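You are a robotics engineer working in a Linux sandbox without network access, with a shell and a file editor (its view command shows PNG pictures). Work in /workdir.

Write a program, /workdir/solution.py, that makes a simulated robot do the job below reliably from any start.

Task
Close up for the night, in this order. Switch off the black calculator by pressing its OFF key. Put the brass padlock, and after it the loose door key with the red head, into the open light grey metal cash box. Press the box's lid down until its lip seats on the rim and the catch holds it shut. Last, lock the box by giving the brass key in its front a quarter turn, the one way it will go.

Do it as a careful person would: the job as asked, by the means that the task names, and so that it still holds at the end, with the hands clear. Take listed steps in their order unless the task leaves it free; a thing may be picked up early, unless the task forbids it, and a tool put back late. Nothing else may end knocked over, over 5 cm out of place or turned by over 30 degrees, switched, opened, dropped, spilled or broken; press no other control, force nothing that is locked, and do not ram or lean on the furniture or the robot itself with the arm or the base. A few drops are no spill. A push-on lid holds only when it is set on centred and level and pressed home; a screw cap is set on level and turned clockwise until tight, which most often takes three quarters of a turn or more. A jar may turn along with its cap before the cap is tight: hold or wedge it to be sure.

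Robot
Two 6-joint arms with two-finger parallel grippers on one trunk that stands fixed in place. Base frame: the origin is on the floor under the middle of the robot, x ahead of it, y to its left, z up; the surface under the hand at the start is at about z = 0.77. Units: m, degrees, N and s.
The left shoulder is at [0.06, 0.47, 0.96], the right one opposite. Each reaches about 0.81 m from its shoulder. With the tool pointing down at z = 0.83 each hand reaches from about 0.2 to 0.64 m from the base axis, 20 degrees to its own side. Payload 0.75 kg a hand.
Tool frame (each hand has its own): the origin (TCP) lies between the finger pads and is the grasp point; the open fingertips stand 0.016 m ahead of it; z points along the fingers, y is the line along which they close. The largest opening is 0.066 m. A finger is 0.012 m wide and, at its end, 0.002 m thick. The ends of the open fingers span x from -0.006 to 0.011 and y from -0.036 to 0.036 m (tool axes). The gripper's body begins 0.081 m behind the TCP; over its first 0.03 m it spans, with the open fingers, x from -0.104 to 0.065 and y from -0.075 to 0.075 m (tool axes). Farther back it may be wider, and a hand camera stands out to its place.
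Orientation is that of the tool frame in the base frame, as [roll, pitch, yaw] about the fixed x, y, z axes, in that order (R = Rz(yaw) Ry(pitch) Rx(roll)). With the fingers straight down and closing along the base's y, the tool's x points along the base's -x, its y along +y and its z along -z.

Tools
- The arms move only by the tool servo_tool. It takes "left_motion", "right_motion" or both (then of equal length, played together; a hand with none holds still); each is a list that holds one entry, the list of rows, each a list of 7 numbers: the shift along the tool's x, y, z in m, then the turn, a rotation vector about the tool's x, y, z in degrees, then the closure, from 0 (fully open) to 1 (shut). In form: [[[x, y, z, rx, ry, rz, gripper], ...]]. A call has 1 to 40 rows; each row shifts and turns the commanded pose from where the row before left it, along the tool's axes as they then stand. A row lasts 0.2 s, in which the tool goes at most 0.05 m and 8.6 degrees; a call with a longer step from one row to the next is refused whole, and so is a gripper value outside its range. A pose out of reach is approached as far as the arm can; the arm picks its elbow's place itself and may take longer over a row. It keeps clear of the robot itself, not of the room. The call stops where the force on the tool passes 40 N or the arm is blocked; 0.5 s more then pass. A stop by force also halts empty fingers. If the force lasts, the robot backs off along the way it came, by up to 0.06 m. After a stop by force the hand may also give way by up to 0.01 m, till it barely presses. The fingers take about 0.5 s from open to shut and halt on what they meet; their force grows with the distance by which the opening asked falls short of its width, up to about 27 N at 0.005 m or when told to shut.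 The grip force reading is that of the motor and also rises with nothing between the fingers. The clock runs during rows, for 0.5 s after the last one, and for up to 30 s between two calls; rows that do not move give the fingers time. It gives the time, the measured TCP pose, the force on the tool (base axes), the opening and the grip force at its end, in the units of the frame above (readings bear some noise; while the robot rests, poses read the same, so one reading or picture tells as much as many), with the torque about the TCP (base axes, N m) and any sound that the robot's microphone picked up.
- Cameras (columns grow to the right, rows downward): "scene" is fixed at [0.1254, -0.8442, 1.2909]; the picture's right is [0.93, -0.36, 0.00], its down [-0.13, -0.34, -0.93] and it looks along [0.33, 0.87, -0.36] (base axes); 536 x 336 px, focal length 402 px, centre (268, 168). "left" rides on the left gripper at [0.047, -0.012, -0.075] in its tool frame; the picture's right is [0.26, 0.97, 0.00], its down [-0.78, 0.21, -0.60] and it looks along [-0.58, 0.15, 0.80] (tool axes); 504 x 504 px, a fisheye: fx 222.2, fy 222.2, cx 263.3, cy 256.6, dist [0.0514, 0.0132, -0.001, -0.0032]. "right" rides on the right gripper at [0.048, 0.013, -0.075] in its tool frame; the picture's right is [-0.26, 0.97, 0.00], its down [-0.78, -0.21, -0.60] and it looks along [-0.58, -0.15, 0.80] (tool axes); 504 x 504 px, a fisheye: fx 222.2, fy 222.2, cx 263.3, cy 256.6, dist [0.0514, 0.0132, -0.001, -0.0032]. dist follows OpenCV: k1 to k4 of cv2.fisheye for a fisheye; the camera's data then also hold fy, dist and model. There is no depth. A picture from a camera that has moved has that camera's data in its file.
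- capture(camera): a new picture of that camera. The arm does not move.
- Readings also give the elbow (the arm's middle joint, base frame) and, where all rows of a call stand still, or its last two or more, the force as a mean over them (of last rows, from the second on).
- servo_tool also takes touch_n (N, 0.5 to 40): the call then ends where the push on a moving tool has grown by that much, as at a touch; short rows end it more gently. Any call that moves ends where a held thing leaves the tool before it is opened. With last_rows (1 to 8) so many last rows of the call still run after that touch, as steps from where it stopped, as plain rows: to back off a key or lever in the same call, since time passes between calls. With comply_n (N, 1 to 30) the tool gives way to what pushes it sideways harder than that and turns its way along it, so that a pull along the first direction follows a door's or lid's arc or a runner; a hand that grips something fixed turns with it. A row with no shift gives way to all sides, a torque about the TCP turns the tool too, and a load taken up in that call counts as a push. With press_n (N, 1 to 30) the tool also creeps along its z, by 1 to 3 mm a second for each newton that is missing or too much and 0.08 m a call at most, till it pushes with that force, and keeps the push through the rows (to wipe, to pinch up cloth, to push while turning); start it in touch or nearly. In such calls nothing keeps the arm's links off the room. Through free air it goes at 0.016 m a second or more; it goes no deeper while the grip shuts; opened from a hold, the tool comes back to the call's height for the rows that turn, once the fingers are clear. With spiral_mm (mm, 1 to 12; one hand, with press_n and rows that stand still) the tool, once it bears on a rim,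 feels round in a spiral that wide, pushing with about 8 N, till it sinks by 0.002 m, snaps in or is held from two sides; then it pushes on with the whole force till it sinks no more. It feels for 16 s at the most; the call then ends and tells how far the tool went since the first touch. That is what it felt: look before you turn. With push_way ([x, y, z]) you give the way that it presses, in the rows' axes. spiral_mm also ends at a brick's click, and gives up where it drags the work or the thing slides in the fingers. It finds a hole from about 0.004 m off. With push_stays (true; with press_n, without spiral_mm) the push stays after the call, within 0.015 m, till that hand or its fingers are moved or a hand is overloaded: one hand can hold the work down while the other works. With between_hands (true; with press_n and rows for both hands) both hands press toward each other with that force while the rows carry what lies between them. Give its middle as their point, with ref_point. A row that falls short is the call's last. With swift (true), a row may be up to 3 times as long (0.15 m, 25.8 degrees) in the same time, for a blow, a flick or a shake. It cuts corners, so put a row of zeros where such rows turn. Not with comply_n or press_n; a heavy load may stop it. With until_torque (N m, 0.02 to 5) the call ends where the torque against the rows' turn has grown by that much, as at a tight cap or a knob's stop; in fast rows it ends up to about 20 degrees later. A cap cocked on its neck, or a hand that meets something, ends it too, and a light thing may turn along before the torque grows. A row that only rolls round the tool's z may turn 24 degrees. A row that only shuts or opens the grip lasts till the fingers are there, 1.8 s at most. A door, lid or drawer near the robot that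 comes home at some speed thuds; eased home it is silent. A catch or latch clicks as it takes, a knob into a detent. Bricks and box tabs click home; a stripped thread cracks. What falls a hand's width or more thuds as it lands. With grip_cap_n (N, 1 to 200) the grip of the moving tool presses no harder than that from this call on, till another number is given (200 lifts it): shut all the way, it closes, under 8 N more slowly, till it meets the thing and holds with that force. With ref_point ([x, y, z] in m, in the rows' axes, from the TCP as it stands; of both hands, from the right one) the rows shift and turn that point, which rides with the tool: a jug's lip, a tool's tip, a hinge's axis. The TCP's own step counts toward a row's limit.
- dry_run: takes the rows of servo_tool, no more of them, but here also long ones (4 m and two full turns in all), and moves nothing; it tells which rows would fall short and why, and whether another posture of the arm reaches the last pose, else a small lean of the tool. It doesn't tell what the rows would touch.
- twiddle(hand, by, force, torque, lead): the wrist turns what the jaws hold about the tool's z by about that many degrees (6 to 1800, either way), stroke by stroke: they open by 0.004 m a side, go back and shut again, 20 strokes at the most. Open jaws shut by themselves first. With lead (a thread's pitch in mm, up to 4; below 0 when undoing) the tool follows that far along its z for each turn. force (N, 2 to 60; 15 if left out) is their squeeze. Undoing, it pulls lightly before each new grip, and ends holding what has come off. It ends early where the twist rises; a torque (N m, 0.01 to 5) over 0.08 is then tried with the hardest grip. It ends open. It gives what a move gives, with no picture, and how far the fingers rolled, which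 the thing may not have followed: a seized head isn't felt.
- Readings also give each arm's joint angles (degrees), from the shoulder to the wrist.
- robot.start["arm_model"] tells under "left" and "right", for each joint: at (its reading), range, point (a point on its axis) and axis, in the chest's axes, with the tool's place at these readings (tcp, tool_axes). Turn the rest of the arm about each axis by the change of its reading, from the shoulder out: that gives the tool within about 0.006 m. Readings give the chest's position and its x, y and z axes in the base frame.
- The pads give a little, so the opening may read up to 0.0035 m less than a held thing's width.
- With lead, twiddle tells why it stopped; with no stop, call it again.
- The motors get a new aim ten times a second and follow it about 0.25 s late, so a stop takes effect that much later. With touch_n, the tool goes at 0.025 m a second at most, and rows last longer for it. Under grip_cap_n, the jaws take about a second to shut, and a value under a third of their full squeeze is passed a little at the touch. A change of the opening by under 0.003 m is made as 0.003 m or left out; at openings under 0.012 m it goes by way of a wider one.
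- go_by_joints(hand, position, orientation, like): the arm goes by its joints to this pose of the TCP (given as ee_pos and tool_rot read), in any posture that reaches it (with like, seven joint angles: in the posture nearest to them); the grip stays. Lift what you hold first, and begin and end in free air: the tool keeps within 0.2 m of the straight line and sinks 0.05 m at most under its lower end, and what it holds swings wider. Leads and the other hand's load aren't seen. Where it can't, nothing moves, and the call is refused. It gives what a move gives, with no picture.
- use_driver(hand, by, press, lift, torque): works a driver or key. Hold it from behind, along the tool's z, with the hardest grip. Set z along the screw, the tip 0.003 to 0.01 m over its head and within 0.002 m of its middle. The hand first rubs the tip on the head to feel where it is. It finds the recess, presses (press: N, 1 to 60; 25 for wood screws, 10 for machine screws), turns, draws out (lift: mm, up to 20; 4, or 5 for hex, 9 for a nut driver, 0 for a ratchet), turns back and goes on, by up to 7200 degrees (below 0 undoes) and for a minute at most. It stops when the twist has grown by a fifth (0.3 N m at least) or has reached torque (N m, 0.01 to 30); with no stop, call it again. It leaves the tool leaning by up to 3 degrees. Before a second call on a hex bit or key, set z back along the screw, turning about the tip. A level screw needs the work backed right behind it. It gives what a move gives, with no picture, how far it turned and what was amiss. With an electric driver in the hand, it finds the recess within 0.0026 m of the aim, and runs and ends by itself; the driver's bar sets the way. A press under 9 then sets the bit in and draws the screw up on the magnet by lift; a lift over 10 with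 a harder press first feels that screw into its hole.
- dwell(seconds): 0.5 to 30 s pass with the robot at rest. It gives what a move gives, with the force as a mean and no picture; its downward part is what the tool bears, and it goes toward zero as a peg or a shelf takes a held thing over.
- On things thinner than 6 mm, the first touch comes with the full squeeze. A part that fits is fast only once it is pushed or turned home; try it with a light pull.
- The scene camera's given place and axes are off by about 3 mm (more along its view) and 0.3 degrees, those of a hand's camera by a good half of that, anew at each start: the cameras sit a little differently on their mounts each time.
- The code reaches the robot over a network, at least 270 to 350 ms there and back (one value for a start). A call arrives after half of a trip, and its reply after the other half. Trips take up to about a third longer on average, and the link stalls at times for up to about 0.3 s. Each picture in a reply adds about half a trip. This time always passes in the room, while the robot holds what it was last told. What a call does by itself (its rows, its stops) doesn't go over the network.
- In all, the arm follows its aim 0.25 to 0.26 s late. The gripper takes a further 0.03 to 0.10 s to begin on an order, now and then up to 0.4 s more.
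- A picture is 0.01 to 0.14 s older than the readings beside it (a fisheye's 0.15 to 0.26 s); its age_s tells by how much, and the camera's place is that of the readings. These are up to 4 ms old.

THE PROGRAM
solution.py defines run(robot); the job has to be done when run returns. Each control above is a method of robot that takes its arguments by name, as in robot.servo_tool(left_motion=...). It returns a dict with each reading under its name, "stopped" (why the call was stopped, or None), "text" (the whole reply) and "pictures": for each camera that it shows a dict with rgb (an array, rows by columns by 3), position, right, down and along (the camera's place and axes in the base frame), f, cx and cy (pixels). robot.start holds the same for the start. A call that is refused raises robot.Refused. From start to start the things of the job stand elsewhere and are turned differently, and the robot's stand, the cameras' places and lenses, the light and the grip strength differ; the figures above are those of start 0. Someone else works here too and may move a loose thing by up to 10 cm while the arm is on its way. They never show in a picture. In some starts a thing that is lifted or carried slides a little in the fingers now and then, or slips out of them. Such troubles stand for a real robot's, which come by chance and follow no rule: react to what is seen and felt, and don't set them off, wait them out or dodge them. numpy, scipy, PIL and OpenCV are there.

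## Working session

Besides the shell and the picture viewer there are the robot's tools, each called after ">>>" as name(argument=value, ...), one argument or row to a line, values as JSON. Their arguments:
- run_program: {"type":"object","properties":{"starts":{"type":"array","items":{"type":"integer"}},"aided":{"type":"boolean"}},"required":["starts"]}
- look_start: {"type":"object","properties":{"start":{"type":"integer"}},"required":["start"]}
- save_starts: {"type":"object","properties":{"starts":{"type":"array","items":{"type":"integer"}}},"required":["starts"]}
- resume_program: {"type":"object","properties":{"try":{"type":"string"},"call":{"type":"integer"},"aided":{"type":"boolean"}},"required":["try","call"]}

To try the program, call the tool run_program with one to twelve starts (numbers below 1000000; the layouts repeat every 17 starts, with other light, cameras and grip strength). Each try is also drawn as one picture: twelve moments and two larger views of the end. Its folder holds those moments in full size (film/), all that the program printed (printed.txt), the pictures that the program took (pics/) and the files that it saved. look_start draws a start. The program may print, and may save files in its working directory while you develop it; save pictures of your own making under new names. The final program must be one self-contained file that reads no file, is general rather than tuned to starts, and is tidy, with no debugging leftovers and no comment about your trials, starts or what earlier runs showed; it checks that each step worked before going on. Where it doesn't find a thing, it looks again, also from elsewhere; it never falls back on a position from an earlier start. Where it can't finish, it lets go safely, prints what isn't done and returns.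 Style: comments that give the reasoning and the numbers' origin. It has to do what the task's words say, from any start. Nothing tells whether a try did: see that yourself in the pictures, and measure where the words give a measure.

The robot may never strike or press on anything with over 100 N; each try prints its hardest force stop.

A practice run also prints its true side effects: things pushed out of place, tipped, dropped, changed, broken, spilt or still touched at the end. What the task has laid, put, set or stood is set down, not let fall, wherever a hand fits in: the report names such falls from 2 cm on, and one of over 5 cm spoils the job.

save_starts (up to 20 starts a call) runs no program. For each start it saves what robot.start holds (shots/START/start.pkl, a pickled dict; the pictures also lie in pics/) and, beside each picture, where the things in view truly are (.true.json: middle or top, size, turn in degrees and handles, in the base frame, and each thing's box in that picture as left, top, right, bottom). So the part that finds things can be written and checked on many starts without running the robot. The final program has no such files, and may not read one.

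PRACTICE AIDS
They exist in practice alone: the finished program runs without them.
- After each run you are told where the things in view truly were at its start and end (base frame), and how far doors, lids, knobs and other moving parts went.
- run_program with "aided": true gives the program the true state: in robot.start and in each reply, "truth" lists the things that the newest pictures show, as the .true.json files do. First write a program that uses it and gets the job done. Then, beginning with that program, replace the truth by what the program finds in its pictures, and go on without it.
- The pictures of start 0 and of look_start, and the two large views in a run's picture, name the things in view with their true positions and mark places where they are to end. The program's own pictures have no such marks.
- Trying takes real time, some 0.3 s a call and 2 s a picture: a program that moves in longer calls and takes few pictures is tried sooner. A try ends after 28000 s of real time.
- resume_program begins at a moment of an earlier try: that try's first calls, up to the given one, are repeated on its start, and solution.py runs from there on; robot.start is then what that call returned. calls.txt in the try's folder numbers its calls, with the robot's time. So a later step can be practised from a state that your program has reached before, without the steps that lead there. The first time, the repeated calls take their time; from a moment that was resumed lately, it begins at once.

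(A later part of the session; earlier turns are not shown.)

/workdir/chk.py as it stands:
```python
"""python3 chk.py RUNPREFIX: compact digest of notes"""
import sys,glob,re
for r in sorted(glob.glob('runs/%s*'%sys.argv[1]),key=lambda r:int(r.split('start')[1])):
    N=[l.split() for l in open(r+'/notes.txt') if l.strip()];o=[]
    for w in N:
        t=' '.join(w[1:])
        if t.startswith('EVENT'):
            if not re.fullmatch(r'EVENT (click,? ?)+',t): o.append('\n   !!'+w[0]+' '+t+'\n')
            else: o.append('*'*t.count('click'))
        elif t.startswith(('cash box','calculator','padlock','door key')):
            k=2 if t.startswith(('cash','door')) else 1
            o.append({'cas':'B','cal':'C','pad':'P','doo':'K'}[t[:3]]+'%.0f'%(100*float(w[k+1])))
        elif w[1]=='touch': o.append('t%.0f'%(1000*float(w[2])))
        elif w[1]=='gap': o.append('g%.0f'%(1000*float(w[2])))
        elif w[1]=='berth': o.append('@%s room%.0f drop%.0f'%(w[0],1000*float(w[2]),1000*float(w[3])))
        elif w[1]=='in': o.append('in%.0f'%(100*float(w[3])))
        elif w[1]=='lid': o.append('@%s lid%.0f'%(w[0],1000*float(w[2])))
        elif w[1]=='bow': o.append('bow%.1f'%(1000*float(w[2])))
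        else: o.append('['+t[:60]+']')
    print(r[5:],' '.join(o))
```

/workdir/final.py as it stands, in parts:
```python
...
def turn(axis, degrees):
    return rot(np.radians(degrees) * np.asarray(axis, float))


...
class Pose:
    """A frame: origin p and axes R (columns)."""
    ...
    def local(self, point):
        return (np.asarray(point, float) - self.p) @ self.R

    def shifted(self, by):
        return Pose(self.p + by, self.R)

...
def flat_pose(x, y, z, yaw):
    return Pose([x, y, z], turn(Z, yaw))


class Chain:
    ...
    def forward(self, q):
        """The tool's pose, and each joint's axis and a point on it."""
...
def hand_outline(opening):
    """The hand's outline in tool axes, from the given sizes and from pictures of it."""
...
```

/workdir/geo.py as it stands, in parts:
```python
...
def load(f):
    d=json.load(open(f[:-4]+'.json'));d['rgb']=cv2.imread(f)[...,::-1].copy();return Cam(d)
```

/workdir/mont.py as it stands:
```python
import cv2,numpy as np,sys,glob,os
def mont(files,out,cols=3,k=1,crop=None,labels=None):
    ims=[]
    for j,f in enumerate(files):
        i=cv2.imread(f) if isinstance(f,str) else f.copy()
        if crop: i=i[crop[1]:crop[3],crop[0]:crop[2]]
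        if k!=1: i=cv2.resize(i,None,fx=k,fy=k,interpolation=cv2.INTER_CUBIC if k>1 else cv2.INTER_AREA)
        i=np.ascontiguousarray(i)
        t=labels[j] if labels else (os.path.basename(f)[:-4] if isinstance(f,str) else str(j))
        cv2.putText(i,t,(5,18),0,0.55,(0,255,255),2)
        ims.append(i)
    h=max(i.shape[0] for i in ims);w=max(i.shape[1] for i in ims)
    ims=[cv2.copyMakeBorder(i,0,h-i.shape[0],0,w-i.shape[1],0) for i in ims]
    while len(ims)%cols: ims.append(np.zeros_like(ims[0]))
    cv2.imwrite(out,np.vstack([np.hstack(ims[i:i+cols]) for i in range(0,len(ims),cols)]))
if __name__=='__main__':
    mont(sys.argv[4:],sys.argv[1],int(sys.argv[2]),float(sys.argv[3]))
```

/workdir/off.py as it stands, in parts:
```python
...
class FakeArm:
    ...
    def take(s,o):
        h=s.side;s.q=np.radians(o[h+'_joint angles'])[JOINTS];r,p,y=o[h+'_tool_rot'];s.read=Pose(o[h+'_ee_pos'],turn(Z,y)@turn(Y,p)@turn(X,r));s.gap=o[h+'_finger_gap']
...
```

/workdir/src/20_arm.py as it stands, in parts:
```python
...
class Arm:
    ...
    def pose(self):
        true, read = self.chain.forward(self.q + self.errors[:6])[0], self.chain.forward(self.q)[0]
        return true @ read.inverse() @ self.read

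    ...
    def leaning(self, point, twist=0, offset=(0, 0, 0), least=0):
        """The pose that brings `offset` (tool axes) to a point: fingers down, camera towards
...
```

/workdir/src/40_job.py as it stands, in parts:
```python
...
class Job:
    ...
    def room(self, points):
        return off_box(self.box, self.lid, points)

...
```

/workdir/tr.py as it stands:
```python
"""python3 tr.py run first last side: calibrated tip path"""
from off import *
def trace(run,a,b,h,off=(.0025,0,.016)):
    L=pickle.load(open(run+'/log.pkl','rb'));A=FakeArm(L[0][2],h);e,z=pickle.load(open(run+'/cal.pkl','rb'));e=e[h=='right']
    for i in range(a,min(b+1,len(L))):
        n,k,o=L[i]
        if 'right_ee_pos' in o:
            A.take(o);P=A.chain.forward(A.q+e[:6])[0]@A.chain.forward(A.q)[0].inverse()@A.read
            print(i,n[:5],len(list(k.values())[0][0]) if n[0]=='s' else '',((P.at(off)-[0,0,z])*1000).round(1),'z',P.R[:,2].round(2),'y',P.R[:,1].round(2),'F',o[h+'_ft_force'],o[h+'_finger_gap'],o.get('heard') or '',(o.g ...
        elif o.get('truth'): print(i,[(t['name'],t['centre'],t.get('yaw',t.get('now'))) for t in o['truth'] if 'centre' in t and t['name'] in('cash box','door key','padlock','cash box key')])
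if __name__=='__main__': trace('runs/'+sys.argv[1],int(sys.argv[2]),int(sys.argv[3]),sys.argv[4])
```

>>> run_program(
  starts=[49,38,39,41,42,43],
  aided=true,
)

```text
start 49: the program ran to its end; ended at 372 s after 178 calls; force stops 0; side effects: none; picture: runs/015_start49/film.png
truly, at the start (base frame, m): off key middle [0.715, -0.183, 0.787], slid to -0.0 (shut 0.0, open 0.002); padlock middle [0.476, -0.233, 0.779], turned -71.0 degrees; cash box top [0.55, 0.07, 0.775], turned -90.0 degrees; door key middle [0.495, -0.154, 0.772], turned 33.0 degrees; cash box lid middle [0.68, 0.071, 0.905], turned to 105.0 degrees (shut 0.0, open 105.0); cash box key middle [0.443, 0.07, 0.804], turned to 90.0 degrees (shut 0.0, open 90.0); lace mat middle [0.42, -0.19, 0.771], turned -88.0 degrees; cash box middle [0.55, 0.07, 0.798], turned -90.0 degrees
truly, at the end (base frame, m): off key middle [0.714, -0.183, 0.787], slid to -0.0 (shut 0.0, open 0.002); cash box lid middle [0.552, 0.068, 0.848], turned to -0.0 degrees (shut 0.0, open 105.0); cash box key middle [0.447, 0.072, 0.804], turned to 0.0 degrees (shut 0.0, open 90.0); lace mat middle [0.416, -0.181, 0.771], turned -89.0 degrees; fibre tag middle [0.66, 0.39, 0.771], turned -74.0 degrees; fibre tag middle [0.66, 0.31, 0.771], turned -82.0 degrees
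truly, parts that move: off key slides from 0 (shut) to 2 (open) mm: -0 at the start, -0 to 1.9 on the way, -0 at the end; cash box lid turns from 0 (shut) to 105 (open) degrees: 105 at the start, -0 to 105 on the way, -0 at the end; cash box key turns from 0 (shut) to 90 (open) degrees: 90 at the start, -0 to 90 on the way, 0 at the end; clear key slides from 0 (shut) to 2 (open) mm: -0 at the start, -0 to -0 on the way, -0 at the end; minus key slides from 0 (shut) to 2 (open) mm: -0 at the start, -0 to -0 on the way, -0 at the end; equals key slides from 0 (shut) to 2 (open) mm: -0 at the start, -0 to -0 on the way, -0 at the end; divide key slides from 0 (shut) to 2 (open) mm: -0 at the start, -0 to -0 on the way, -0 at the end; plus key slides from 0 (shut) to 2 (open) mm: -0 at the start, -0 to -0 on the way, -0 at the end
The calculator is off; the padlock and the door key are locked in the cash box.

start 38: the program ran to its end; ended at 338 s after 171 calls; force stops 0; side effects: none; picture: runs/015_start38/film.png
truly, at the start (base frame, m): padlock middle [0.34, -0.1, 0.779], turned -151.0 degrees; cash box top [0.5, 0.02, 0.775], turned -90.0 degrees; door key middle [0.465, -0.18, 0.772], turned 5.0 degrees; cash box lid middle [0.63, 0.021, 0.905], turned to 105.0 degrees (shut 0.0, open 105.0); cash box key middle [0.393, 0.02, 0.804], turned to 90.0 degrees (shut 0.0, open 90.0); cash box middle [0.5, 0.02, 0.798], turned -90.0 degrees
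truly, at the end (base frame, m): off key middle [0.664, -0.233, 0.787], slid to -0.0 (shut 0.0, open 0.002); cash box lid middle [0.501, 0.011, 0.848], turned to -0.0 degrees (shut 0.0, open 105.0); cash box key middle [0.397, 0.021, 0.804], turned to -0.0 degrees (shut 0.0, open 90.0); lace mat middle [0.373, -0.233, 0.771], turned -88.0 degrees; fibre tag middle [0.61, 0.34, 0.771], turned -74.0 degrees; fibre tag middle [0.61, 0.26, 0.771], turned -82.0 degrees; fibre tag middle [0.61, 0.18, 0.771], turned -90.0 degrees; divide key middle [0.661, -0.212, 0.787], slid to -0.0 (shut 0.0, open 0.002); minus key middle [0.658, -0.191, 0.787], slid to -0.0 (shut 0.0, open 0.002)
truly, parts that move: cash box lid turns from 0 (shut) to 105 (open) degrees: 105 at the start, -0 to 105 on the way, -0 at the end; cash box key turns from 0 (shut) to 90 (open) degrees: 90 at the start, -0 to 90 on the way, -0 at the end; off key slides from 0 (shut) to 2 (open) mm: -0 at the start, -0 to 2 on the way, -0 at the end; clear key slides from 0 (shut) to 2 (open) mm: -0 at the start, -0 to -0 on the way, -0 at the end; minus key slides from 0 (shut) to 2 (open) mm: -0 at the start, -0 to -0 on the way, -0 at the end; divide key slides from 0 (shut) to 2 (open) mm: -0 at the start, -0 to -0 on the way, -0 at the end; plus key slides from 0 (shut) to 2 (open) mm: -0 at the start, -0 to -0 on the way, -0 at the end; equals key slides from 0 (shut) to 2 (open) mm: -0 at the start, -0 to -0 on the way, -0 at the end
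The calculator is off; the padlock and the door key are locked in the cash box.

start 39: the program ran to its end; ended at 342 s after 166 calls; force stops 0; side effects: none; picture: runs/015_start39/film.png
truly, at the start (base frame, m): padlock middle [0.413, -0.146, 0.779], turned -46.0 degrees; cash box top [0.5, 0.07, 0.775], turned -90.0 degrees; door key middle [0.49, -0.15, 0.772], turned -90.0 degrees; cash box lid middle [0.63, 0.071, 0.905], turned to 105.0 degrees (shut 0.0, open 105.0); cash box key middle [0.393, 0.07, 0.804], turned to 90.0 degrees (shut 0.0, open 90.0); cash box middle [0.5, 0.07, 0.798], turned -90.0 degrees; lace mat middle [0.37, -0.19, 0.771], turned -88.0 degrees
truly, at the end (base frame, m): off key middle [0.664, -0.184, 0.787], slid to -0.0 (shut 0.0, open 0.002); cash box top [0.505, 0.069, 0.775], turned -92.0 degrees; cash box lid middle [0.502, 0.069, 0.848], turned to -0.0 degrees (shut 0.0, open 105.0); cash box key middle [0.397, 0.073, 0.804], turned to -0.0 degrees (shut 0.0, open 90.0); lace mat middle [0.379, -0.192, 0.771], turned -88.0 degrees; fibre tag middle [0.61, 0.39, 0.771], turned -74.0 degrees; fibre tag middle [0.61, 0.31, 0.771], turned -82.0 degrees; fibre tag middle [0.61, 0.23, 0.771], turned -90.0 degrees; cash box middle [0.504, 0.069, 0.798], turned -92.0 degrees
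truly, parts that move: cash box lid turns from 0 (shut) to 105 (open) degrees: 105 at the start, -0 to 105 on the way, -0 at the end; cash box key turns from 0 (shut) to 90 (open) degrees: 90 at the start, -0 to 90 on the way, -0 at the end; off key slides from 0 (shut) to 2 (open) mm: -0 at the start, -0 to 2 on the way, -0 at the end; clear key slides from 0 (shut) to 2 (open) mm: -0 at the start, -0 to -0 on the way, -0 at the end; equals key slides from 0 (shut) to 2 (open) mm: -0 at the start, -0 to -0 on the way, -0 at the end; minus key slides from 0 (shut) to 2 (open) mm: -0 at the start, -0 to -0 on the way, -0 at the end; plus key slides from 0 (shut) to 2 (open) mm: -0 at the start, -0 to -0 on the way, -0 at the end; divide key slides from 0 (shut) to 2 (open) mm: -0 at the start, -0 to -0 on the way, -0 at the end
The calculator is off; the padlock and the door key are locked in the cash box.

start 41: the program ran to its end; ended at 353 s after 170 calls; force stops 0; side effects: none; picture: runs/015_start41/film.png
truly, at the start (base frame, m): off key middle [0.665, -0.183, 0.787], slid to -0.0 (shut 0.0, open 0.002); padlock middle [0.309, -0.185, 0.779], turned -125.0 degrees; cash box top [0.5, 0.07, 0.775], turned -90.0 degrees; door key middle [0.464, -0.151, 0.772], turned -117.0 degrees; cash box lid middle [0.63, 0.071, 0.905], turned to 105.0 degrees (shut 0.0, open 105.0); cash box key middle [0.393, 0.07, 0.804], turned to 90.0 degrees (shut 0.0, open 90.0); lace mat middle [0.37, -0.19, 0.771], turned -89.0 degrees; cash box middle [0.5, 0.07, 0.798], turned -90.0 degrees
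truly, at the end (base frame, m): off key middle [0.665, -0.182, 0.787], slid to -0.0 (shut 0.0, open 0.002); cash box lid middle [0.502, 0.067, 0.848], turned to -0.0 degrees (shut 0.0, open 105.0); cash box key middle [0.397, 0.074, 0.804], turned to -0.0 degrees (shut 0.0, open 90.0); lace mat middle [0.381, -0.191, 0.771], turned -88.0 degrees; fibre tag middle [0.61, 0.39, 0.771], turned -74.0 degrees; fibre tag middle [0.61, 0.31, 0.771], turned -82.0 degrees; tape roll middle [0.58, 0.58, 0.794], turned -90.0 degrees; fibre tag middle [0.61, 0.23, 0.771], turned -90.0 degrees; cash box middle [0.504, 0.067, 0.798], turned -94.0 degrees
truly, parts that move: off key slides from 0 (shut) to 2 (open) mm: -0 at the start, -0 to 1.3 on the way, -0 at the end; cash box lid turns from 0 (shut) to 105 (open) degrees: 105 at the start, -0 to 105 on the way, -0 at the end; cash box key turns from 0 (shut) to 90 (open) degrees: 90 at the start, -0 to 90 on the way, -0 at the end; clear key slides from 0 (shut) to 2 (open) mm: -0 at the start, -0 to -0 on the way, -0 at the end; equals key slides from 0 (shut) to 2 (open) mm: -0 at the start, -0 to -0 on the way, -0 at the end; minus key slides from 0 (shut) to 2 (open) mm: -0 at the start, -0 to -0 on the way, -0 at the end; point key slides from 0 (shut) to 2 (open) mm: -0 at the start, -0 to -0 on the way, -0 at the end; plus key slides from 0 (shut) to 2 (open) mm: -0 at the start, -0 to -0 on the way, -0 at the end
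The calculator is off; the padlock and the door key are locked in the cash box.

start 42: the program ran to its end; ended at 263 s after 129 calls; force stops 1, the hardest at 40 N; side effects: none; picture: runs/015_start42/film.png
truly, at the start (base frame, m): off key middle [0.665, -0.233, 0.787], slid to -0.0 (shut 0.0, open 0.002); padlock middle [0.354, -0.178, 0.779], turned 15.0 degrees; cash box top [0.5, 0.02, 0.775], turned -90.0 degrees; door key middle [0.453, -0.201, 0.772], turned 155.0 degrees; cash box lid middle [0.63, 0.021, 0.905], turned to 105.0 degrees (shut 0.0, open 105.0); cash box key middle [0.393, 0.02, 0.804], turned to 90.0 degrees (shut 0.0, open 90.0); lace mat middle [0.37, -0.24, 0.771], turned -88.0 degrees; cash box middle [0.5, 0.02, 0.798], turned -90.0 degrees
truly, at the end (base frame, m): off key middle [0.664, -0.233, 0.787], slid to -0.0 (shut 0.0, open 0.002); padlock middle [0.524, -0.023, 0.783], turned -33.0 degrees; cash box top [0.5, 0.02, 0.775], turned -90.0 degrees; door key middle [0.465, 0.01, 0.776], turned 164.0 degrees; cash box lid middle [0.63, 0.022, 0.905], turned to 105.0 degrees (shut 0.0, open 105.0); cash box key middle [0.393, 0.021, 0.804], turned to 90.0 degrees (shut 0.0, open 90.0); lace mat middle [0.374, -0.234, 0.771], turned -88.0 degrees; fibre tag middle [0.61, 0.34, 0.771], turned -74.0 degrees; tape roll middle [0.58, 0.53, 0.794], turned -90.0 degrees; fibre tag middle [0.61, 0.26, 0.771], turned -82.0 degrees; fibre tag middle [0.61, 0.18, 0.771], turned -90.0 degrees
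truly, parts that move: off key slides from 0 (shut) to 2 (open) mm: -0 at the start, -0 to 1.5 on the way, -0 at the end; cash box lid turns from 0 (shut) to 105 (open) degrees: 105 at the start, 105 to 105 on the way, 105 at the end; cash box key turns from 0 (shut) to 90 (open) degrees: 90 at the start, 90 to 90 on the way, 90 at the end; clear key slides from 0 (shut) to 2 (open) mm: -0 at the start, -0 to -0 on the way, -0 at the end; minus key slides from 0 (shut) to 2 (open) mm: -0 at the start, -0 to -0 on the way, -0 at the end; equals key slides from 0 (shut) to 2 (open) mm: -0 at the start, -0 to -0 on the way, -0 at the end; divide key slides from 0 (shut) to 2 (open) mm: -0 at the start, -0 to -0 on the way, -0 at the end; plus key slides from 0 (shut) to 2 (open) mm: -0 at the start, -0 to -0 on the way, -0 at the end
Stopped, as the right hand is held up on its way to [ 0.49 -0.02  0.95]. Not done: putting the door key in, shutting the lid, locking the box.

start 43: the program ran to its end; ended at 402 s after 211 calls; force stops 0; side effects: none; picture: runs/015_start43/film.png
truly, at the start (base frame, m): off key middle [0.665, -0.233, 0.787], slid to -0.0 (shut 0.0, open 0.002); padlock middle [0.412, -0.318, 0.779], turned 79.0 degrees; cash box top [0.5, 0.02, 0.775], turned -90.0 degrees; door key middle [0.455, -0.194, 0.772], turned -85.0 degrees; cash box lid middle [0.63, 0.021, 0.905], turned to 105.0 degrees (shut 0.0, open 105.0); cash box key middle [0.393, 0.02, 0.804], turned to 90.0 degrees (shut 0.0, open 90.0); lace mat middle [0.37, -0.24, 0.771], turned -89.0 degrees; cash box middle [0.5, 0.02, 0.798], turned -90.0 degrees
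truly, at the end (base frame, m): off key middle [0.663, -0.234, 0.787], slid to -0.0 (shut 0.0, open 0.002); cash box lid middle [0.502, 0.022, 0.848], turned to -0.0 degrees (shut 0.0, open 105.0); cash box key middle [0.397, 0.026, 0.804], turned to -0.0 degrees (shut 0.0, open 90.0); lace mat middle [0.381, -0.239, 0.771], turned -88.0 degrees; fibre tag middle [0.61, 0.34, 0.771], turned -74.0 degrees; tape roll middle [0.58, 0.53, 0.794], turned -90.0 degrees; fibre tag middle [0.61, 0.26, 0.771], turned -82.0 degrees; fibre tag middle [0.61, 0.18, 0.771], turned -90.0 degrees; divide key middle [0.66, -0.213, 0.787], slid to -0.0 (shut 0.0, open 0.002); minus key middle [0.657, -0.192, 0.787], slid to -0.0 (shut 0.0, open 0.002)
truly, parts that move: off key slides from 0 (shut) to 2 (open) mm: -0 at the start, -0 to 2 on the way, -0 at the end; cash box lid turns from 0 (shut) to 105 (open) degrees: 105 at the start, -0 to 105 on the way, -0 at the end; cash box key turns from 0 (shut) to 90 (open) degrees: 90 at the start, -0 to 90 on the way, -0 at the end; clear key slides from 0 (shut) to 2 (open) mm: -0 at the start, -0 to -0 on the way, -0 at the end; minus key slides from 0 (shut) to 2 (open) mm: -0 at the start, -0 to -0 on the way, -0 at the end; equals key slides from 0 (shut) to 2 (open) mm: -0 at the start, -0 to -0 on the way, -0 at the end; divide key slides from 0 (shut) to 2 (open) mm: -0 at the start, -0 to -0 on the way, -0 at the end; plus key slides from 0 (shut) to 2 (open) mm: -0 at the start, -0 to -0 on the way, -0 at the end
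The calculator is off; the padlock and the door key are locked in the cash box.
```

```bash
cd /workdir; python3 chk.py 015; python3 tr.py 015_start42 114 124 right; cat runs/015_start43/notes.txt | cut -c1-90 | sed -n '6,24p'
```

```text
015_start38 B90 C81 C80 C79 * * C81 B89 P93 P95 P92 t2 g39 g39 @67 room17 drop3 g39 t0 in90 B89 K94 K97 K95 t-1 g22 g22 @101 room18 drop6 g22 t-3 in90 B89 * B90 @150 lid-3 B91 bow22.0 bow2.6
015_start39 B91 C79 C80 C79 * * C82 B89 P94 P94 P91 t2 g39 g39 @69 room15 drop7 g39 t1 in85 B88 K94 K97 K96 t2 g22 g22 @104 room18 drop6 g22 t10 in93 B91 * B92 @145 lid-5 B93 bow21.6 bow3.0
015_start41 B89 C79 C79 C77 **** C81 B89 P93 P93 P90 t2 g40 g40 @68 room16 drop5 g40 t2 in89 B89 K95 K97 K97 t0 g22 g22 @102 room16 drop7 g22 t-5 in92 B90 * B91 @149 lid-3 B92 bow22.5 bow3.5
015_start42 B89 C80 C81 C79 * ** C82 B90 P90 P92 P85 t2 g39 g39 @70 room18 drop2 g39 t2 in91 B90 K92 K95 K97 t-0 g22 g22 @106 room17 drop6 g22 t-4 
   !!121 EVENT None stopped in row 3 (right hand): the force on the tool passed its limit at 40 N (the readings are from after the stop); the commanded pose is now the me

015_start43 B92 C80 C79 C78 * * C82 B90 P94 P92 P89 t2 g39 g39 @70 room17 drop3 g0 
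   !!71 EVENT None stopped in row 6 (right hand): the held thing left the tool; the commanded pose is now the measured one
 in65 in58 in61 B90 P94 P91 t2 g39 g39 @103 room17 drop3 g39 t2 in90 B90 K95 K98 K96 t-2 g22 g22 @140 room16 drop4 g22 t-4 in92 B91 * B92 @189 lid-3 B93 bow22.1 bow3.2
015_start49 B90 C77 C78 C77 ** C79 B87 P93 P93 P87 t1 g39 g39 @69 room18 drop26 g39 t-12 in85 B90 K94 K96 K95 t1 g22 g22 @105 room14 drop11 g22 t-8 in83 B87 * B89 @153 lid-3 B89 bow21.6 bow18.7 bow2.9
114 servo 1 [480.8  11.4  10.9] z [ 0.18  0.21 -0.96] y [0.17 0.96 0.24] F [-2.7, -4.5, 5.7] 0.022  
115 servo 1 [481.3  12.5   8.8] z [ 0.19  0.21 -0.96] y [0.17 0.95 0.25] F [18.3, 17.9, 9.1] 0.022  
116 servo 1 [480.8  12.2   9.1] z [ 0.18  0.21 -0.96] y [0.17 0.95 0.24] F [-21.7, -23.1, 3.1] 0.022  
117 servo 1 [481.   12.2   9. ] z [ 0.18  0.21 -0.96] y [0.17 0.95 0.24] F [-6.0, -5.8, 9.5] 0.022  
118 servo 1 [481.1  11.3  10.9] z [ 0.18  0.21 -0.96] y [0.17 0.96 0.24] F [-6.2, -6.7, -7.1] 0.022  
119 servo 2 [481.6  11.6  12.7] z [ 0.18  0.21 -0.96] y [0.17 0.96 0.24] F [3.7, 3.6, 1.3] 0.0299  
120 servo 7 [478.4  12.4  87.1] z [ 0.17  0.2  -0.96] y [0.17 0.96 0.23] F [-2.2, -3.7, -10.5] 0.0299  
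121 servo 12 [479.7  10.9  95.7] z [ 0.18  0.21 -0.96] y [0.12 0.96 0.23] F [-10.3, -11.0, -0.9] 0.0658  stopped in row 3 (right hand): the force on the tool passed its limit at 40 N (t
122 servo 2 [479.5  11.2  95.9] z [ 0.18  0.21 -0.96] y [0.13 0.96 0.23] F [-19.9, -23.5, -3.3] 0.0658  
123 servo 2 [475.    7.  113.9] z [ 0.17  0.2  -0.96] y [0.13 0.97 0.22] F [-2.0, -1.9, -9.1] 0.0658  
124 servo 16 [ 327.2 -359.   263.8] z [ 0.  0. -1.] y [0. 1. 0.] F [13.1, 6.8, 3.8] 0.0658  
44 EVENT click 
47 calculator 0.8189 [ 0.658  -0.2284  0.7918] 10.0
50 cash box 0.9014 [0.3833 0.023  0.8083] -1.5
50 padlock 0.9418 [ 0.421  -0.3171  0.7878] -10.0
53 padlock 0.9214 [ 0.4208 -0.3167  0.7878] -11.5
57 padlock 0.8914 [ 0.421  -0.3163  0.7878] -10.0
68 touch 0.0021
69 gap 0.0394
70 gap 0.0394
70 berth 0.0174 0.003 [ 0.02   -0.05    0.0091] [ 0.173   0.1691 -0.9703]
71 gap 0.0
71 EVENT None stopped in row 6 (right hand): the held thing left the tool; the commanded p
74 in box 0.6462 [-0.1054  0.0053  0.019 ]
77 in box 0.5807 [0.0685 0.1725 0.019 ]
80 in box 0.6089 [-0.1084  0.0058  0.019 ]
83 cash box 0.8984 [0.3834 0.023  0.8083] -1.5
86 padlock 0.9402 [ 0.4174 -0.3091  0.7878] -3.0
89 padlock 0.9075 [ 0.417  -0.3087  0.7878] -3.0
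101 touch 0.0015
```

View /workdir/runs/015_start42/film.png

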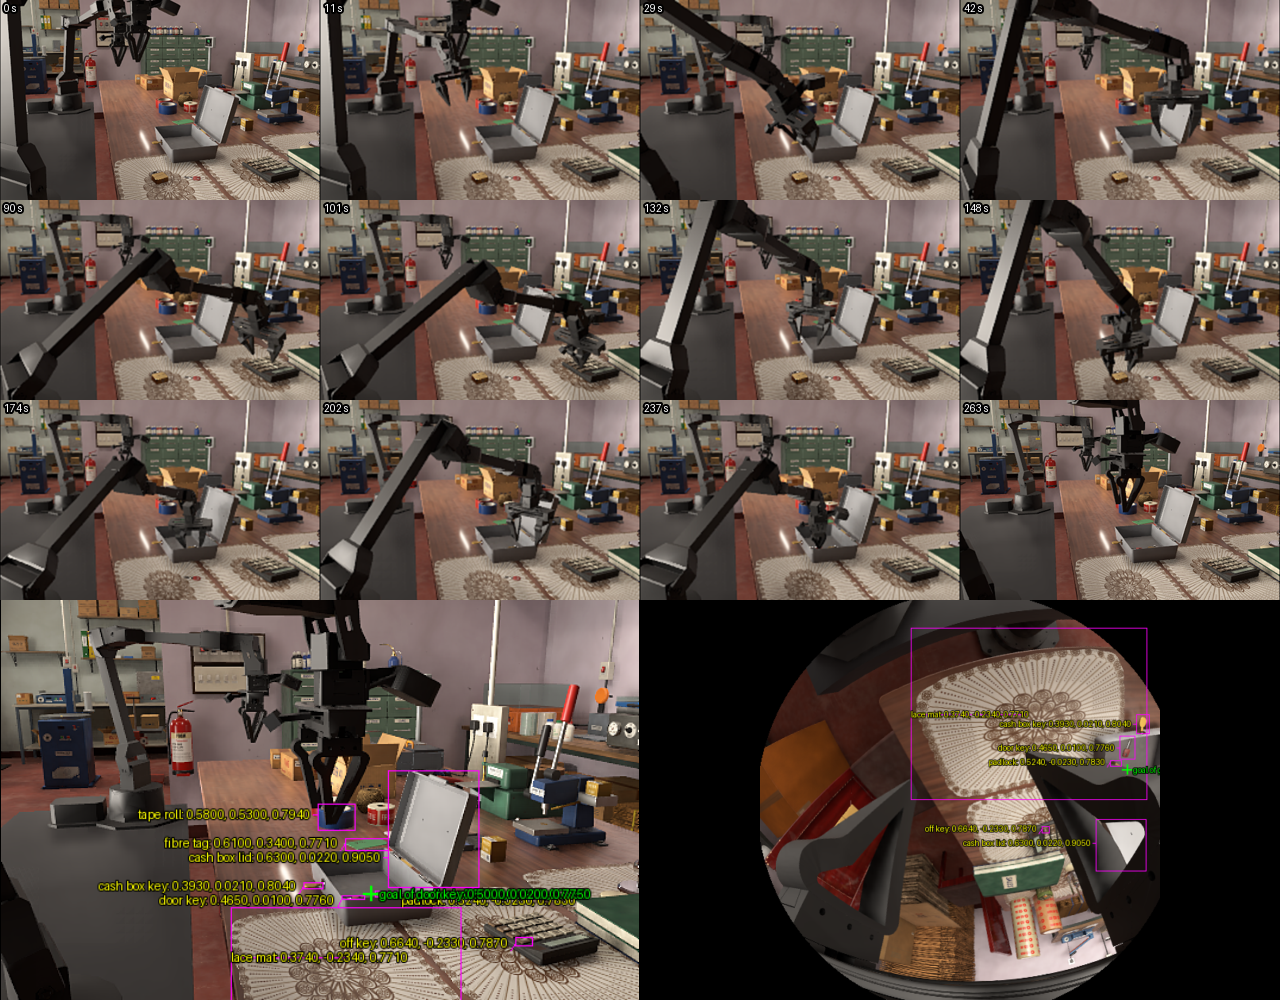

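```bash
cd /workdir; cat > t_f.py <<'E'
from off import *
R=[]
for run in sorted(glob.glob('runs/01[45]*')):
    L=pickle.load(open(run+'/log.pkl','rb'));E,z=pickle.load(open(run+'/cal.pkl','rb'));out=[]
    for h,e in zip(('left','right'),E):
        a=FakeArm(L[0][2],h);r=[]
        for i,(n,k,o) in enumerate(L):
            if n=='servo_tool' and h+'_motion' in k:
                a.take(o);t=a.chain.forward(a.q+e[:6])[0];s=np.linalg.norm(t.at([0,0,-.2])-a.chain.shoulder)
                r.append((s,np.linalg.norm(o[h+'_ft_force']),i,np.degrees(e[2]),np.degrees(a.q[2])))
        r=np.array(r);R.append(r);m=r[np.argmax(r[:,1])];out.append('%s max %.0f N at %.3f call %d elbow %.0f err %.1f'%(h,m[1],m[0],m[2],m[4],m[3]))
    print(run[5:],*out,sep=' | ')
R=np.vstack(R)
for lo in np.arange(.54,.6,.005):
    m=(R[:,0]>=lo)&(R[:,0]<lo+.005)
    if m.sum(): print('%.3f n=%d  p90 %.0f max %.0f'%(lo,m.sum(),np.percentile(R[m,1],90),R[m,1].max()))
E
python3 t_f.py; python3 tr.py 015_start49 66 90 right | cut -c1-130; python3 tr.py 015_start39 104 112 right | cut -c1-130;  python3 tr.py 015_start43 70 74 right | cut -c1-230
```

```text
014_start35 | left max 32 N at 0.586 call 135 elbow 39 err 1.6 | right max 35 N at 0.588 call 80 elbow 39 err -0.6
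014_start36 | left max 32 N at 0.588 call 133 elbow 40 err -0.9 | right max 36 N at 0.592 call 73 elbow 36 err -0.2
014_start37 | left max 26 N at 0.577 call 160 elbow 47 err -0.4 | right max 33 N at 0.582 call 47 elbow 43 err 0.5
014_start40 | left max 36 N at 0.587 call 141 elbow 40 err -0.0 | right max 38 N at 0.584 call 41 elbow 42 err 0.1
015_start38 | left max 35 N at 0.579 call 151 elbow 46 err -0.2 | right max 34 N at 0.583 call 113 elbow 43 err -0.3
015_start39 | left max 33 N at 0.585 call 126 elbow 41 err 0.4 | right max 37 N at 0.588 call 70 elbow 39 err 0.3
015_start41 | left max 33 N at 0.584 call 150 elbow 42 err -0.5 | right max 38 N at 0.584 call 73 elbow 42 err -0.4
015_start42 | left max 28 N at 0.559 call 10 elbow 58 err -1.3 | right max 37 N at 0.578 call 45 elbow 46 err 0.1
015_start43 | left max 36 N at 0.588 call 190 elbow 39 err 0.2 | right max 36 N at 0.589 call 104 elbow 38 err -0.1
015_start49 | left max 27 N at 0.591 call 128 elbow 35 err 1.7 | right max 34 N at 0.585 call 117 elbow 41 err 0.2
0.540 n=15  p90 19 max 23
0.545 n=16  p90 23 max 26
0.550 n=17  p90 25 max 25
0.555 n=20  p90 27 max 29
0.560 n=21  p90 27 max 27
0.565 n=21  p90 30 max 34
0.570 n=15  p90 31 max 33
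0.575 n=63  p90 34 max 37
0.580 n=233  p90 33 max 38
0.585 n=140  p90 35 max 37
0.590 n=29  p90 35 max 36
66 servo 1 [ 461.3 -233.6    6.8] z [ 0.4   0.14 -0.91] y [-0.32  0.95  0.  ] F [-8.8, -6.3, 5.8] 0.0559  
67 servo 1 [ 459.4 -233.8    3.2] z [ 0.4   0.14 -0.91] y [-0.32  0.95  0.  ] F [2.0, 1.1, 5.6] 0.0559  
68 servo 2 [ 459.3 -234.1    2.9] z [ 0.4   0.14 -0.91] y [-0.32  0.95  0.  ] F [-4.1, -4.5, 3.4] 0.0394  
69 servo 3 [ 460.2 -234.8   15. ] z [ 0.4   0.13 -0.91] y [-0.31  0.95 -0.01] F [0.3, -0.8, -11.1] 0.0394  
70 servo 21 [566.   19.1 115.6] z [ 0.4   0.39 -0.83] y [0.86 0.13 0.49] F [-22.0, -21.9, -2.8] 0.0394  
71 servo 5 [566.   18.9  58.2] z [ 0.4   0.39 -0.83] y [0.86 0.14 0.48] F [3.4, 3.6, 3.7] 0.0394  
72 servo 1 [568.1  19.8  55.9] z [ 0.4   0.39 -0.83] y [0.86 0.14 0.49] F [-22.1, -22.4, 0.7] 0.0394  
73 servo 1 [565.   17.8  45.4] z [ 0.39  0.38 -0.84] y [0.87 0.14 0.48] F [18.4, 18.4, -2.8] 0.0394  
74 servo 1 [568.1  21.3  49.5] z [ 0.41  0.4  -0.82] y [0.86 0.13 0.49] F [-12.1, -13.3, 2.4] 0.0394  
75 servo 1 [569.   21.2  45.4] z [ 0.41  0.39 -0.82] y [0.86 0.13 0.49] F [3.8, 2.6, 4.3] 0.0394  
76 servo 1 [565.6  19.6  39.9] z [ 0.4   0.39 -0.83] y [0.86 0.14 0.48] F [-0.1, -0.9, 2.1] 0.0394  
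77 servo 1 [568.2  21.7  41.2] z [ 0.4   0.39 -0.83] y [0.86 0.13 0.49] F [-21.1, -22.1, 1.3] 0.0394  
78 servo 1 [567.9  20.4  36.6] z [ 0.4   0.39 -0.83] y [0.86 0.14 0.48] F [2.1, 2.2, 3.5] 0.0394  
79 servo 1 [566.7  19.6  32.7] z [ 0.4   0.39 -0.83] y [0.86 0.15 0.49] F [18.7, 17.3, 0.4] 0.0394  
80 servo 1 [567.   19.7  33. ] z [ 0.4   0.39 -0.83] y [0.87 0.13 0.48] F [13.5, 12.0, -2.3] 0.0394  
81 servo 2 [567.   19.7  33.2] z [ 0.4   0.39 -0.83] y [0.87 0.13 0.48] F [17.9, 18.1, -3.5] 0.0482  
82 servo 8 [565.8  19.8 126.8] z [ 0.4   0.39 -0.83] y [0.86 0.14 0.49] F [-0.2, 0.8, -8.5] 0.0482  
83 servo 23 [523.1  13.1 154.7] z [ 0.34  0.35 -0.87] y [-0.72  0.7  -0.  ] F [9.7, 9.4, -4.5] 0.066  
84 dwell  [523.1  13.2 155.2] z [ 0.34  0.35 -0.87] y [-0.72  0.69 -0.  ] F [9.9, 9.5, -4.0] 0.066  
85 [('padlock', [0.575, 0.008, 0.783], -159.0), ('door key', [0.494, -0.151, 0.772], 33.0), ('cash box key', [0.443, 0.07, 0.804],
86 servo 5 [461.1  36.1 204.5] z [ 0.31  0.39 -0.86] y [-0.78  0.62 -0.  ] F [19.1, 22.9, 2.1] 0.066  
87 dwell  [460.9  36.  204.6] z [ 0.31  0.39 -0.86] y [-0.78  0.62 -0.  ] F [17.5, 21.3, 2.4] 0.066  
88 [('padlock', [0.575, 0.008, 0.783], -159.0), ('door key', [0.494, -0.151, 0.772], 33.0), ('cash box key', [0.443, 0.07, 0.804],
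89 servo 9 [ 521.  -133.5   91.3] z [ 0.01  0.01 -1.  ] y [-0.59  0.81  0.  ] F [-23.1, -16.7, -2.6] 0.066  
90 dwell  [ 521.4 -133.8   90.9] z [ 0.01  0.01 -1.  ] y [-0.59  0.81  0.  ] F [-21.8, -16.4, -2.3] 0.066  
104 servo 5 [ 490.6 -147.8   13.6] z [-0.02 -0.01 -1.  ] y [-1.    0.    0.02] F [-1.9, -1.6, -9.0] 0.0219  
105 servo 22 [482.5  12.1  85.3] z [ 0.19  0.21 -0.96] y [0.17 0.95 0.24] F [-22.4, -26.4, -2.8] 0.0219  
106 servo 5 [482.8  10.5  24.1] z [ 0.18  0.2  -0.96] y [0.17 0.96 0.23] F [-19.3, -21.4, 1.7] 0.0219  
107 servo 1 [485.5  13.4  23.1] z [ 0.19  0.21 -0.96] y [0.18 0.95 0.25] F [5.2, 6.8, 4.0] 0.0219  
108 servo 1 [486.   14.2  22.6] z [ 0.19  0.22 -0.96] y [0.17 0.95 0.25] F [3.3, 2.6, 4.9] 0.0219  
109 servo 1 [485.9  13.7  25.3] z [ 0.19  0.22 -0.96] y [0.18 0.95 0.25] F [16.0, 19.3, -5.9] 0.0219  
110 servo 2 [486.3  13.9  28. ] z [ 0.19  0.22 -0.96] y [0.18 0.95 0.25] F [22.3, 23.3, -4.3] 0.03  
111 servo 6 [479.7  10.1  88.1] z [ 0.18  0.2  -0.96] y [0.17 0.96 0.23] F [1.4, -0.1, -7.4] 0.03  
112 servo 13 [488.8  12.7 158.7] z [ 0.29  0.33 -0.9 ] y [-0.75  0.66  0.  ] F [23.3, 27.1, 3.3] 0.0659  
70 servo 4 [ 419.8 -316.9   15.7] z [ 0.16 -0.04 -0.99] y [ 0.2   0.98 -0.01] F [-2.5, -2.4, -11.1] 0.0394  
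71 servo 16 [ 438.6 -260.3   78.7] z [ 0.18 -0.   -0.98] y [-0.03  1.   -0.01] F [-1.4, 0.3, 0.1] 0.0  stopped in row 6 (right hand): the held thing left the tool; the commanded pose 
72 servo 11 [482.3 -18.9 158.8] z [ 0.23  0.25 -0.94] y [-0.73  0.68  0.  ] F [-20.4, -22.3, -6.0] 0.0659  
73 dwell  [482.4 -18.7 159. ] z [ 0.23  0.25 -0.94] y [-0.73  0.68  0.  ] F [-18.3, -20.5, -5.4] 0.0659  
74 [('padlock', [0.408, -0.312, 0.779], 88.0), ('door key', [0.455, -0.194, 0.772], -85.0), ('cash box key', [0.393, 0.02, 0.804], 90.0), ('cash box', [0.5, 0.02, 0.798], -90.0)]
```

```bash
cd /workdir; python3 - <<'E'
import pickle
L=pickle.load(open('runs/015_start42/log.pkl','rb'))
print(L[121][2]['stopped']); 
import numpy as np;np.set_printoptions(precision=4,suppress=True)
print(np.array(L[121][1]['right_motion'][0])[:5])
print(L[120][2]['right_joint angles'],L[121][2]['right_joint angles'])
L=pickle.load(open('runs/015_start43/log.pkl','rb'))
print(L[71][2]['stopped'],L[70][2]['clock'],L[71][2]['clock'],L[69][2]['clock'])
E
cat > t_berth.py <<'E'
from off import *
L=pickle.load(open('runs/015_start49/log.pkl','rb'))
class R: start=L[0][2]
j=Job(R);arm=j.right
for bx,by in [(.55,.07),(.5,.12)]:
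  j.seen[j.cash_box]=flat_pose(bx-.108,by,.805,0)
  for tilt in (20,30):
   for flip in (0,180):
    thing=j.padlock;pose=flat_pose(.4,-.2,.77+thing.top,flip)
    Rm=turn(Y,-tilt)@DOWN;g=Pose(pose.p-Rm@TIPS-(thing.top+(Rm@(CORNER-TIPS))[2]-.002)*Z,Rm);load=g.local(pose.at(thing.outline()))
    outline=np.vstack([hand_outline(thing.width+.01),load]);O=[]
    for x in np.arange(-.04,.05,.01):
        for y in np.arange(-.08,.03,.01):
            point=j.box.at([x,y,BOX_FLOOR])
            for twist in range(-150,151,15):
                p=arm.leaning(point,twist,TIPS);p=p.shifted((point[2]-p.at(outline)[:,2].min())*Z)
                O.append((j.room(p.at(outline)),p.at(load)[:,2].mean()-point[2]-thing.top/2,x,y,twist,np.degrees(np.arccos(-p.R[2,2]))))
    O=np.array(O);s=''
    for lim in (.006,.01,.015,.02):
        m=O[O[:,1]<lim]
        if len(m): b=m[m[:,0].argmax()];s+=' | room %.0f drop %.0f (%.2f,%.2f) tw %d lean %d'%(b[0]*1e3,b[1]*1e3,*b[2:])
    print(bx,by,tilt,flip,s)
E
python3 t_berth.py
```

```text
stopped in row 3 (right hand): the force on the tool passed its limit at 40 N (the readings are from after the stop); the commanded pose is now the measured one
[[ 0.0023 -0.0021  0.0044  0.1957  0.4049  0.1101  0.    ]
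 [-0.0058 -0.0027 -0.0073 -0.19   -0.5495 -5.9511  0.    ]
 [-0.0026 -0.001  -0.0073 -0.2866 -0.3773 -5.7751  0.    ]
 [-0.0025 -0.0012 -0.0073 -0.2533 -0.3974 -5.7728  0.    ]
 [-0.0024 -0.0014 -0.0073 -0.209  -0.4222 -5.774   0.    ]]
[48.0, 56.5, 0.0, 35.2, 0.9, 75.5, 58.2] [47.9, 55.1, 0.0, 36.5, 0.8, 74.9, 55.2]
stopped in row 6 (right hand): the held thing left the tool; the commanded pose is now the measured one 151.9 154.8 150.2
0.55 0.07 20 0  | room 4 drop 4 (-0.01,-0.05) tw 0 lean 28 | room 9 drop 8 (0.01,-0.06) tw 45 lean 30 | room 9 drop 8 (0.01,-0.06) tw 45 lean 30 | room 9 drop 8 (0.01,-0.06) tw 45 lean 30
0.55 0.07 20 180  | room 4 drop 6 (0.00,-0.07) tw 30 lean 26 | room 9 drop 8 (0.01,-0.06) tw 45 lean 30 | room 9 drop 8 (0.01,-0.06) tw 45 lean 30 | room 9 drop 18 (0.00,-0.04) tw 90 lean 32
0.55 0.07 30 0  | room 2 drop 4 (0.02,-0.06) tw -15 lean 34 | room 6 drop 10 (-0.02,-0.02) tw -45 lean 34 | room 10 drop 11 (0.01,-0.06) tw 45 lean 30 | room 10 drop 11 (0.01,-0.06) tw 45 lean 30
0.55 0.07 30 180  | room 7 drop 6 (0.02,-0.07) tw 30 lean 31 | room 9 drop 7 (0.01,-0.07) tw 30 lean 28 | room 13 drop 15 (0.00,-0.05) tw 60 lean 29 | room 13 drop 15 (0.00,-0.05) tw 60 lean 29
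0.5 0.12 20 0  | room 3 drop 5 (-0.01,-0.05) tw 0 lean 29 | room 9 drop 9 (0.01,-0.06) tw 30 lean 32 | room 9 drop 9 (0.01,-0.06) tw 30 lean 32 | room 9 drop 9 (0.01,-0.06) tw 30 lean 32
0.5 0.12 20 180  | room 3 drop 6 (-0.02,-0.06) tw -30 lean 25 | room 8 drop 8 (0.01,-0.07) tw 30 lean 29 | room 8 drop 8 (0.01,-0.07) tw 30 lean 29 | room 8 drop 8 (0.01,-0.07) tw 30 lean 29
0.5 0.12 30 0  | room 6 drop 6 (0.01,-0.06) tw 30 lean 32 | room 6 drop 6 (0.01,-0.06) tw 30 lean 32 | room 6 drop 14 (-0.02,-0.03) tw -60 lean 32 | room 6 drop 14 (-0.02,-0.03) tw -60 lean 32
0.5 0.12 30 180  | room 7 drop 6 (0.02,-0.07) tw 30 lean 32 | room 9 drop 7 (0.01,-0.07) tw 30 lean 29 | room 10 drop 14 (-0.02,-0.03) tw -60 lean 32 | room 10 drop 14 (-0.02,-0.03) tw -60 lean 32
```

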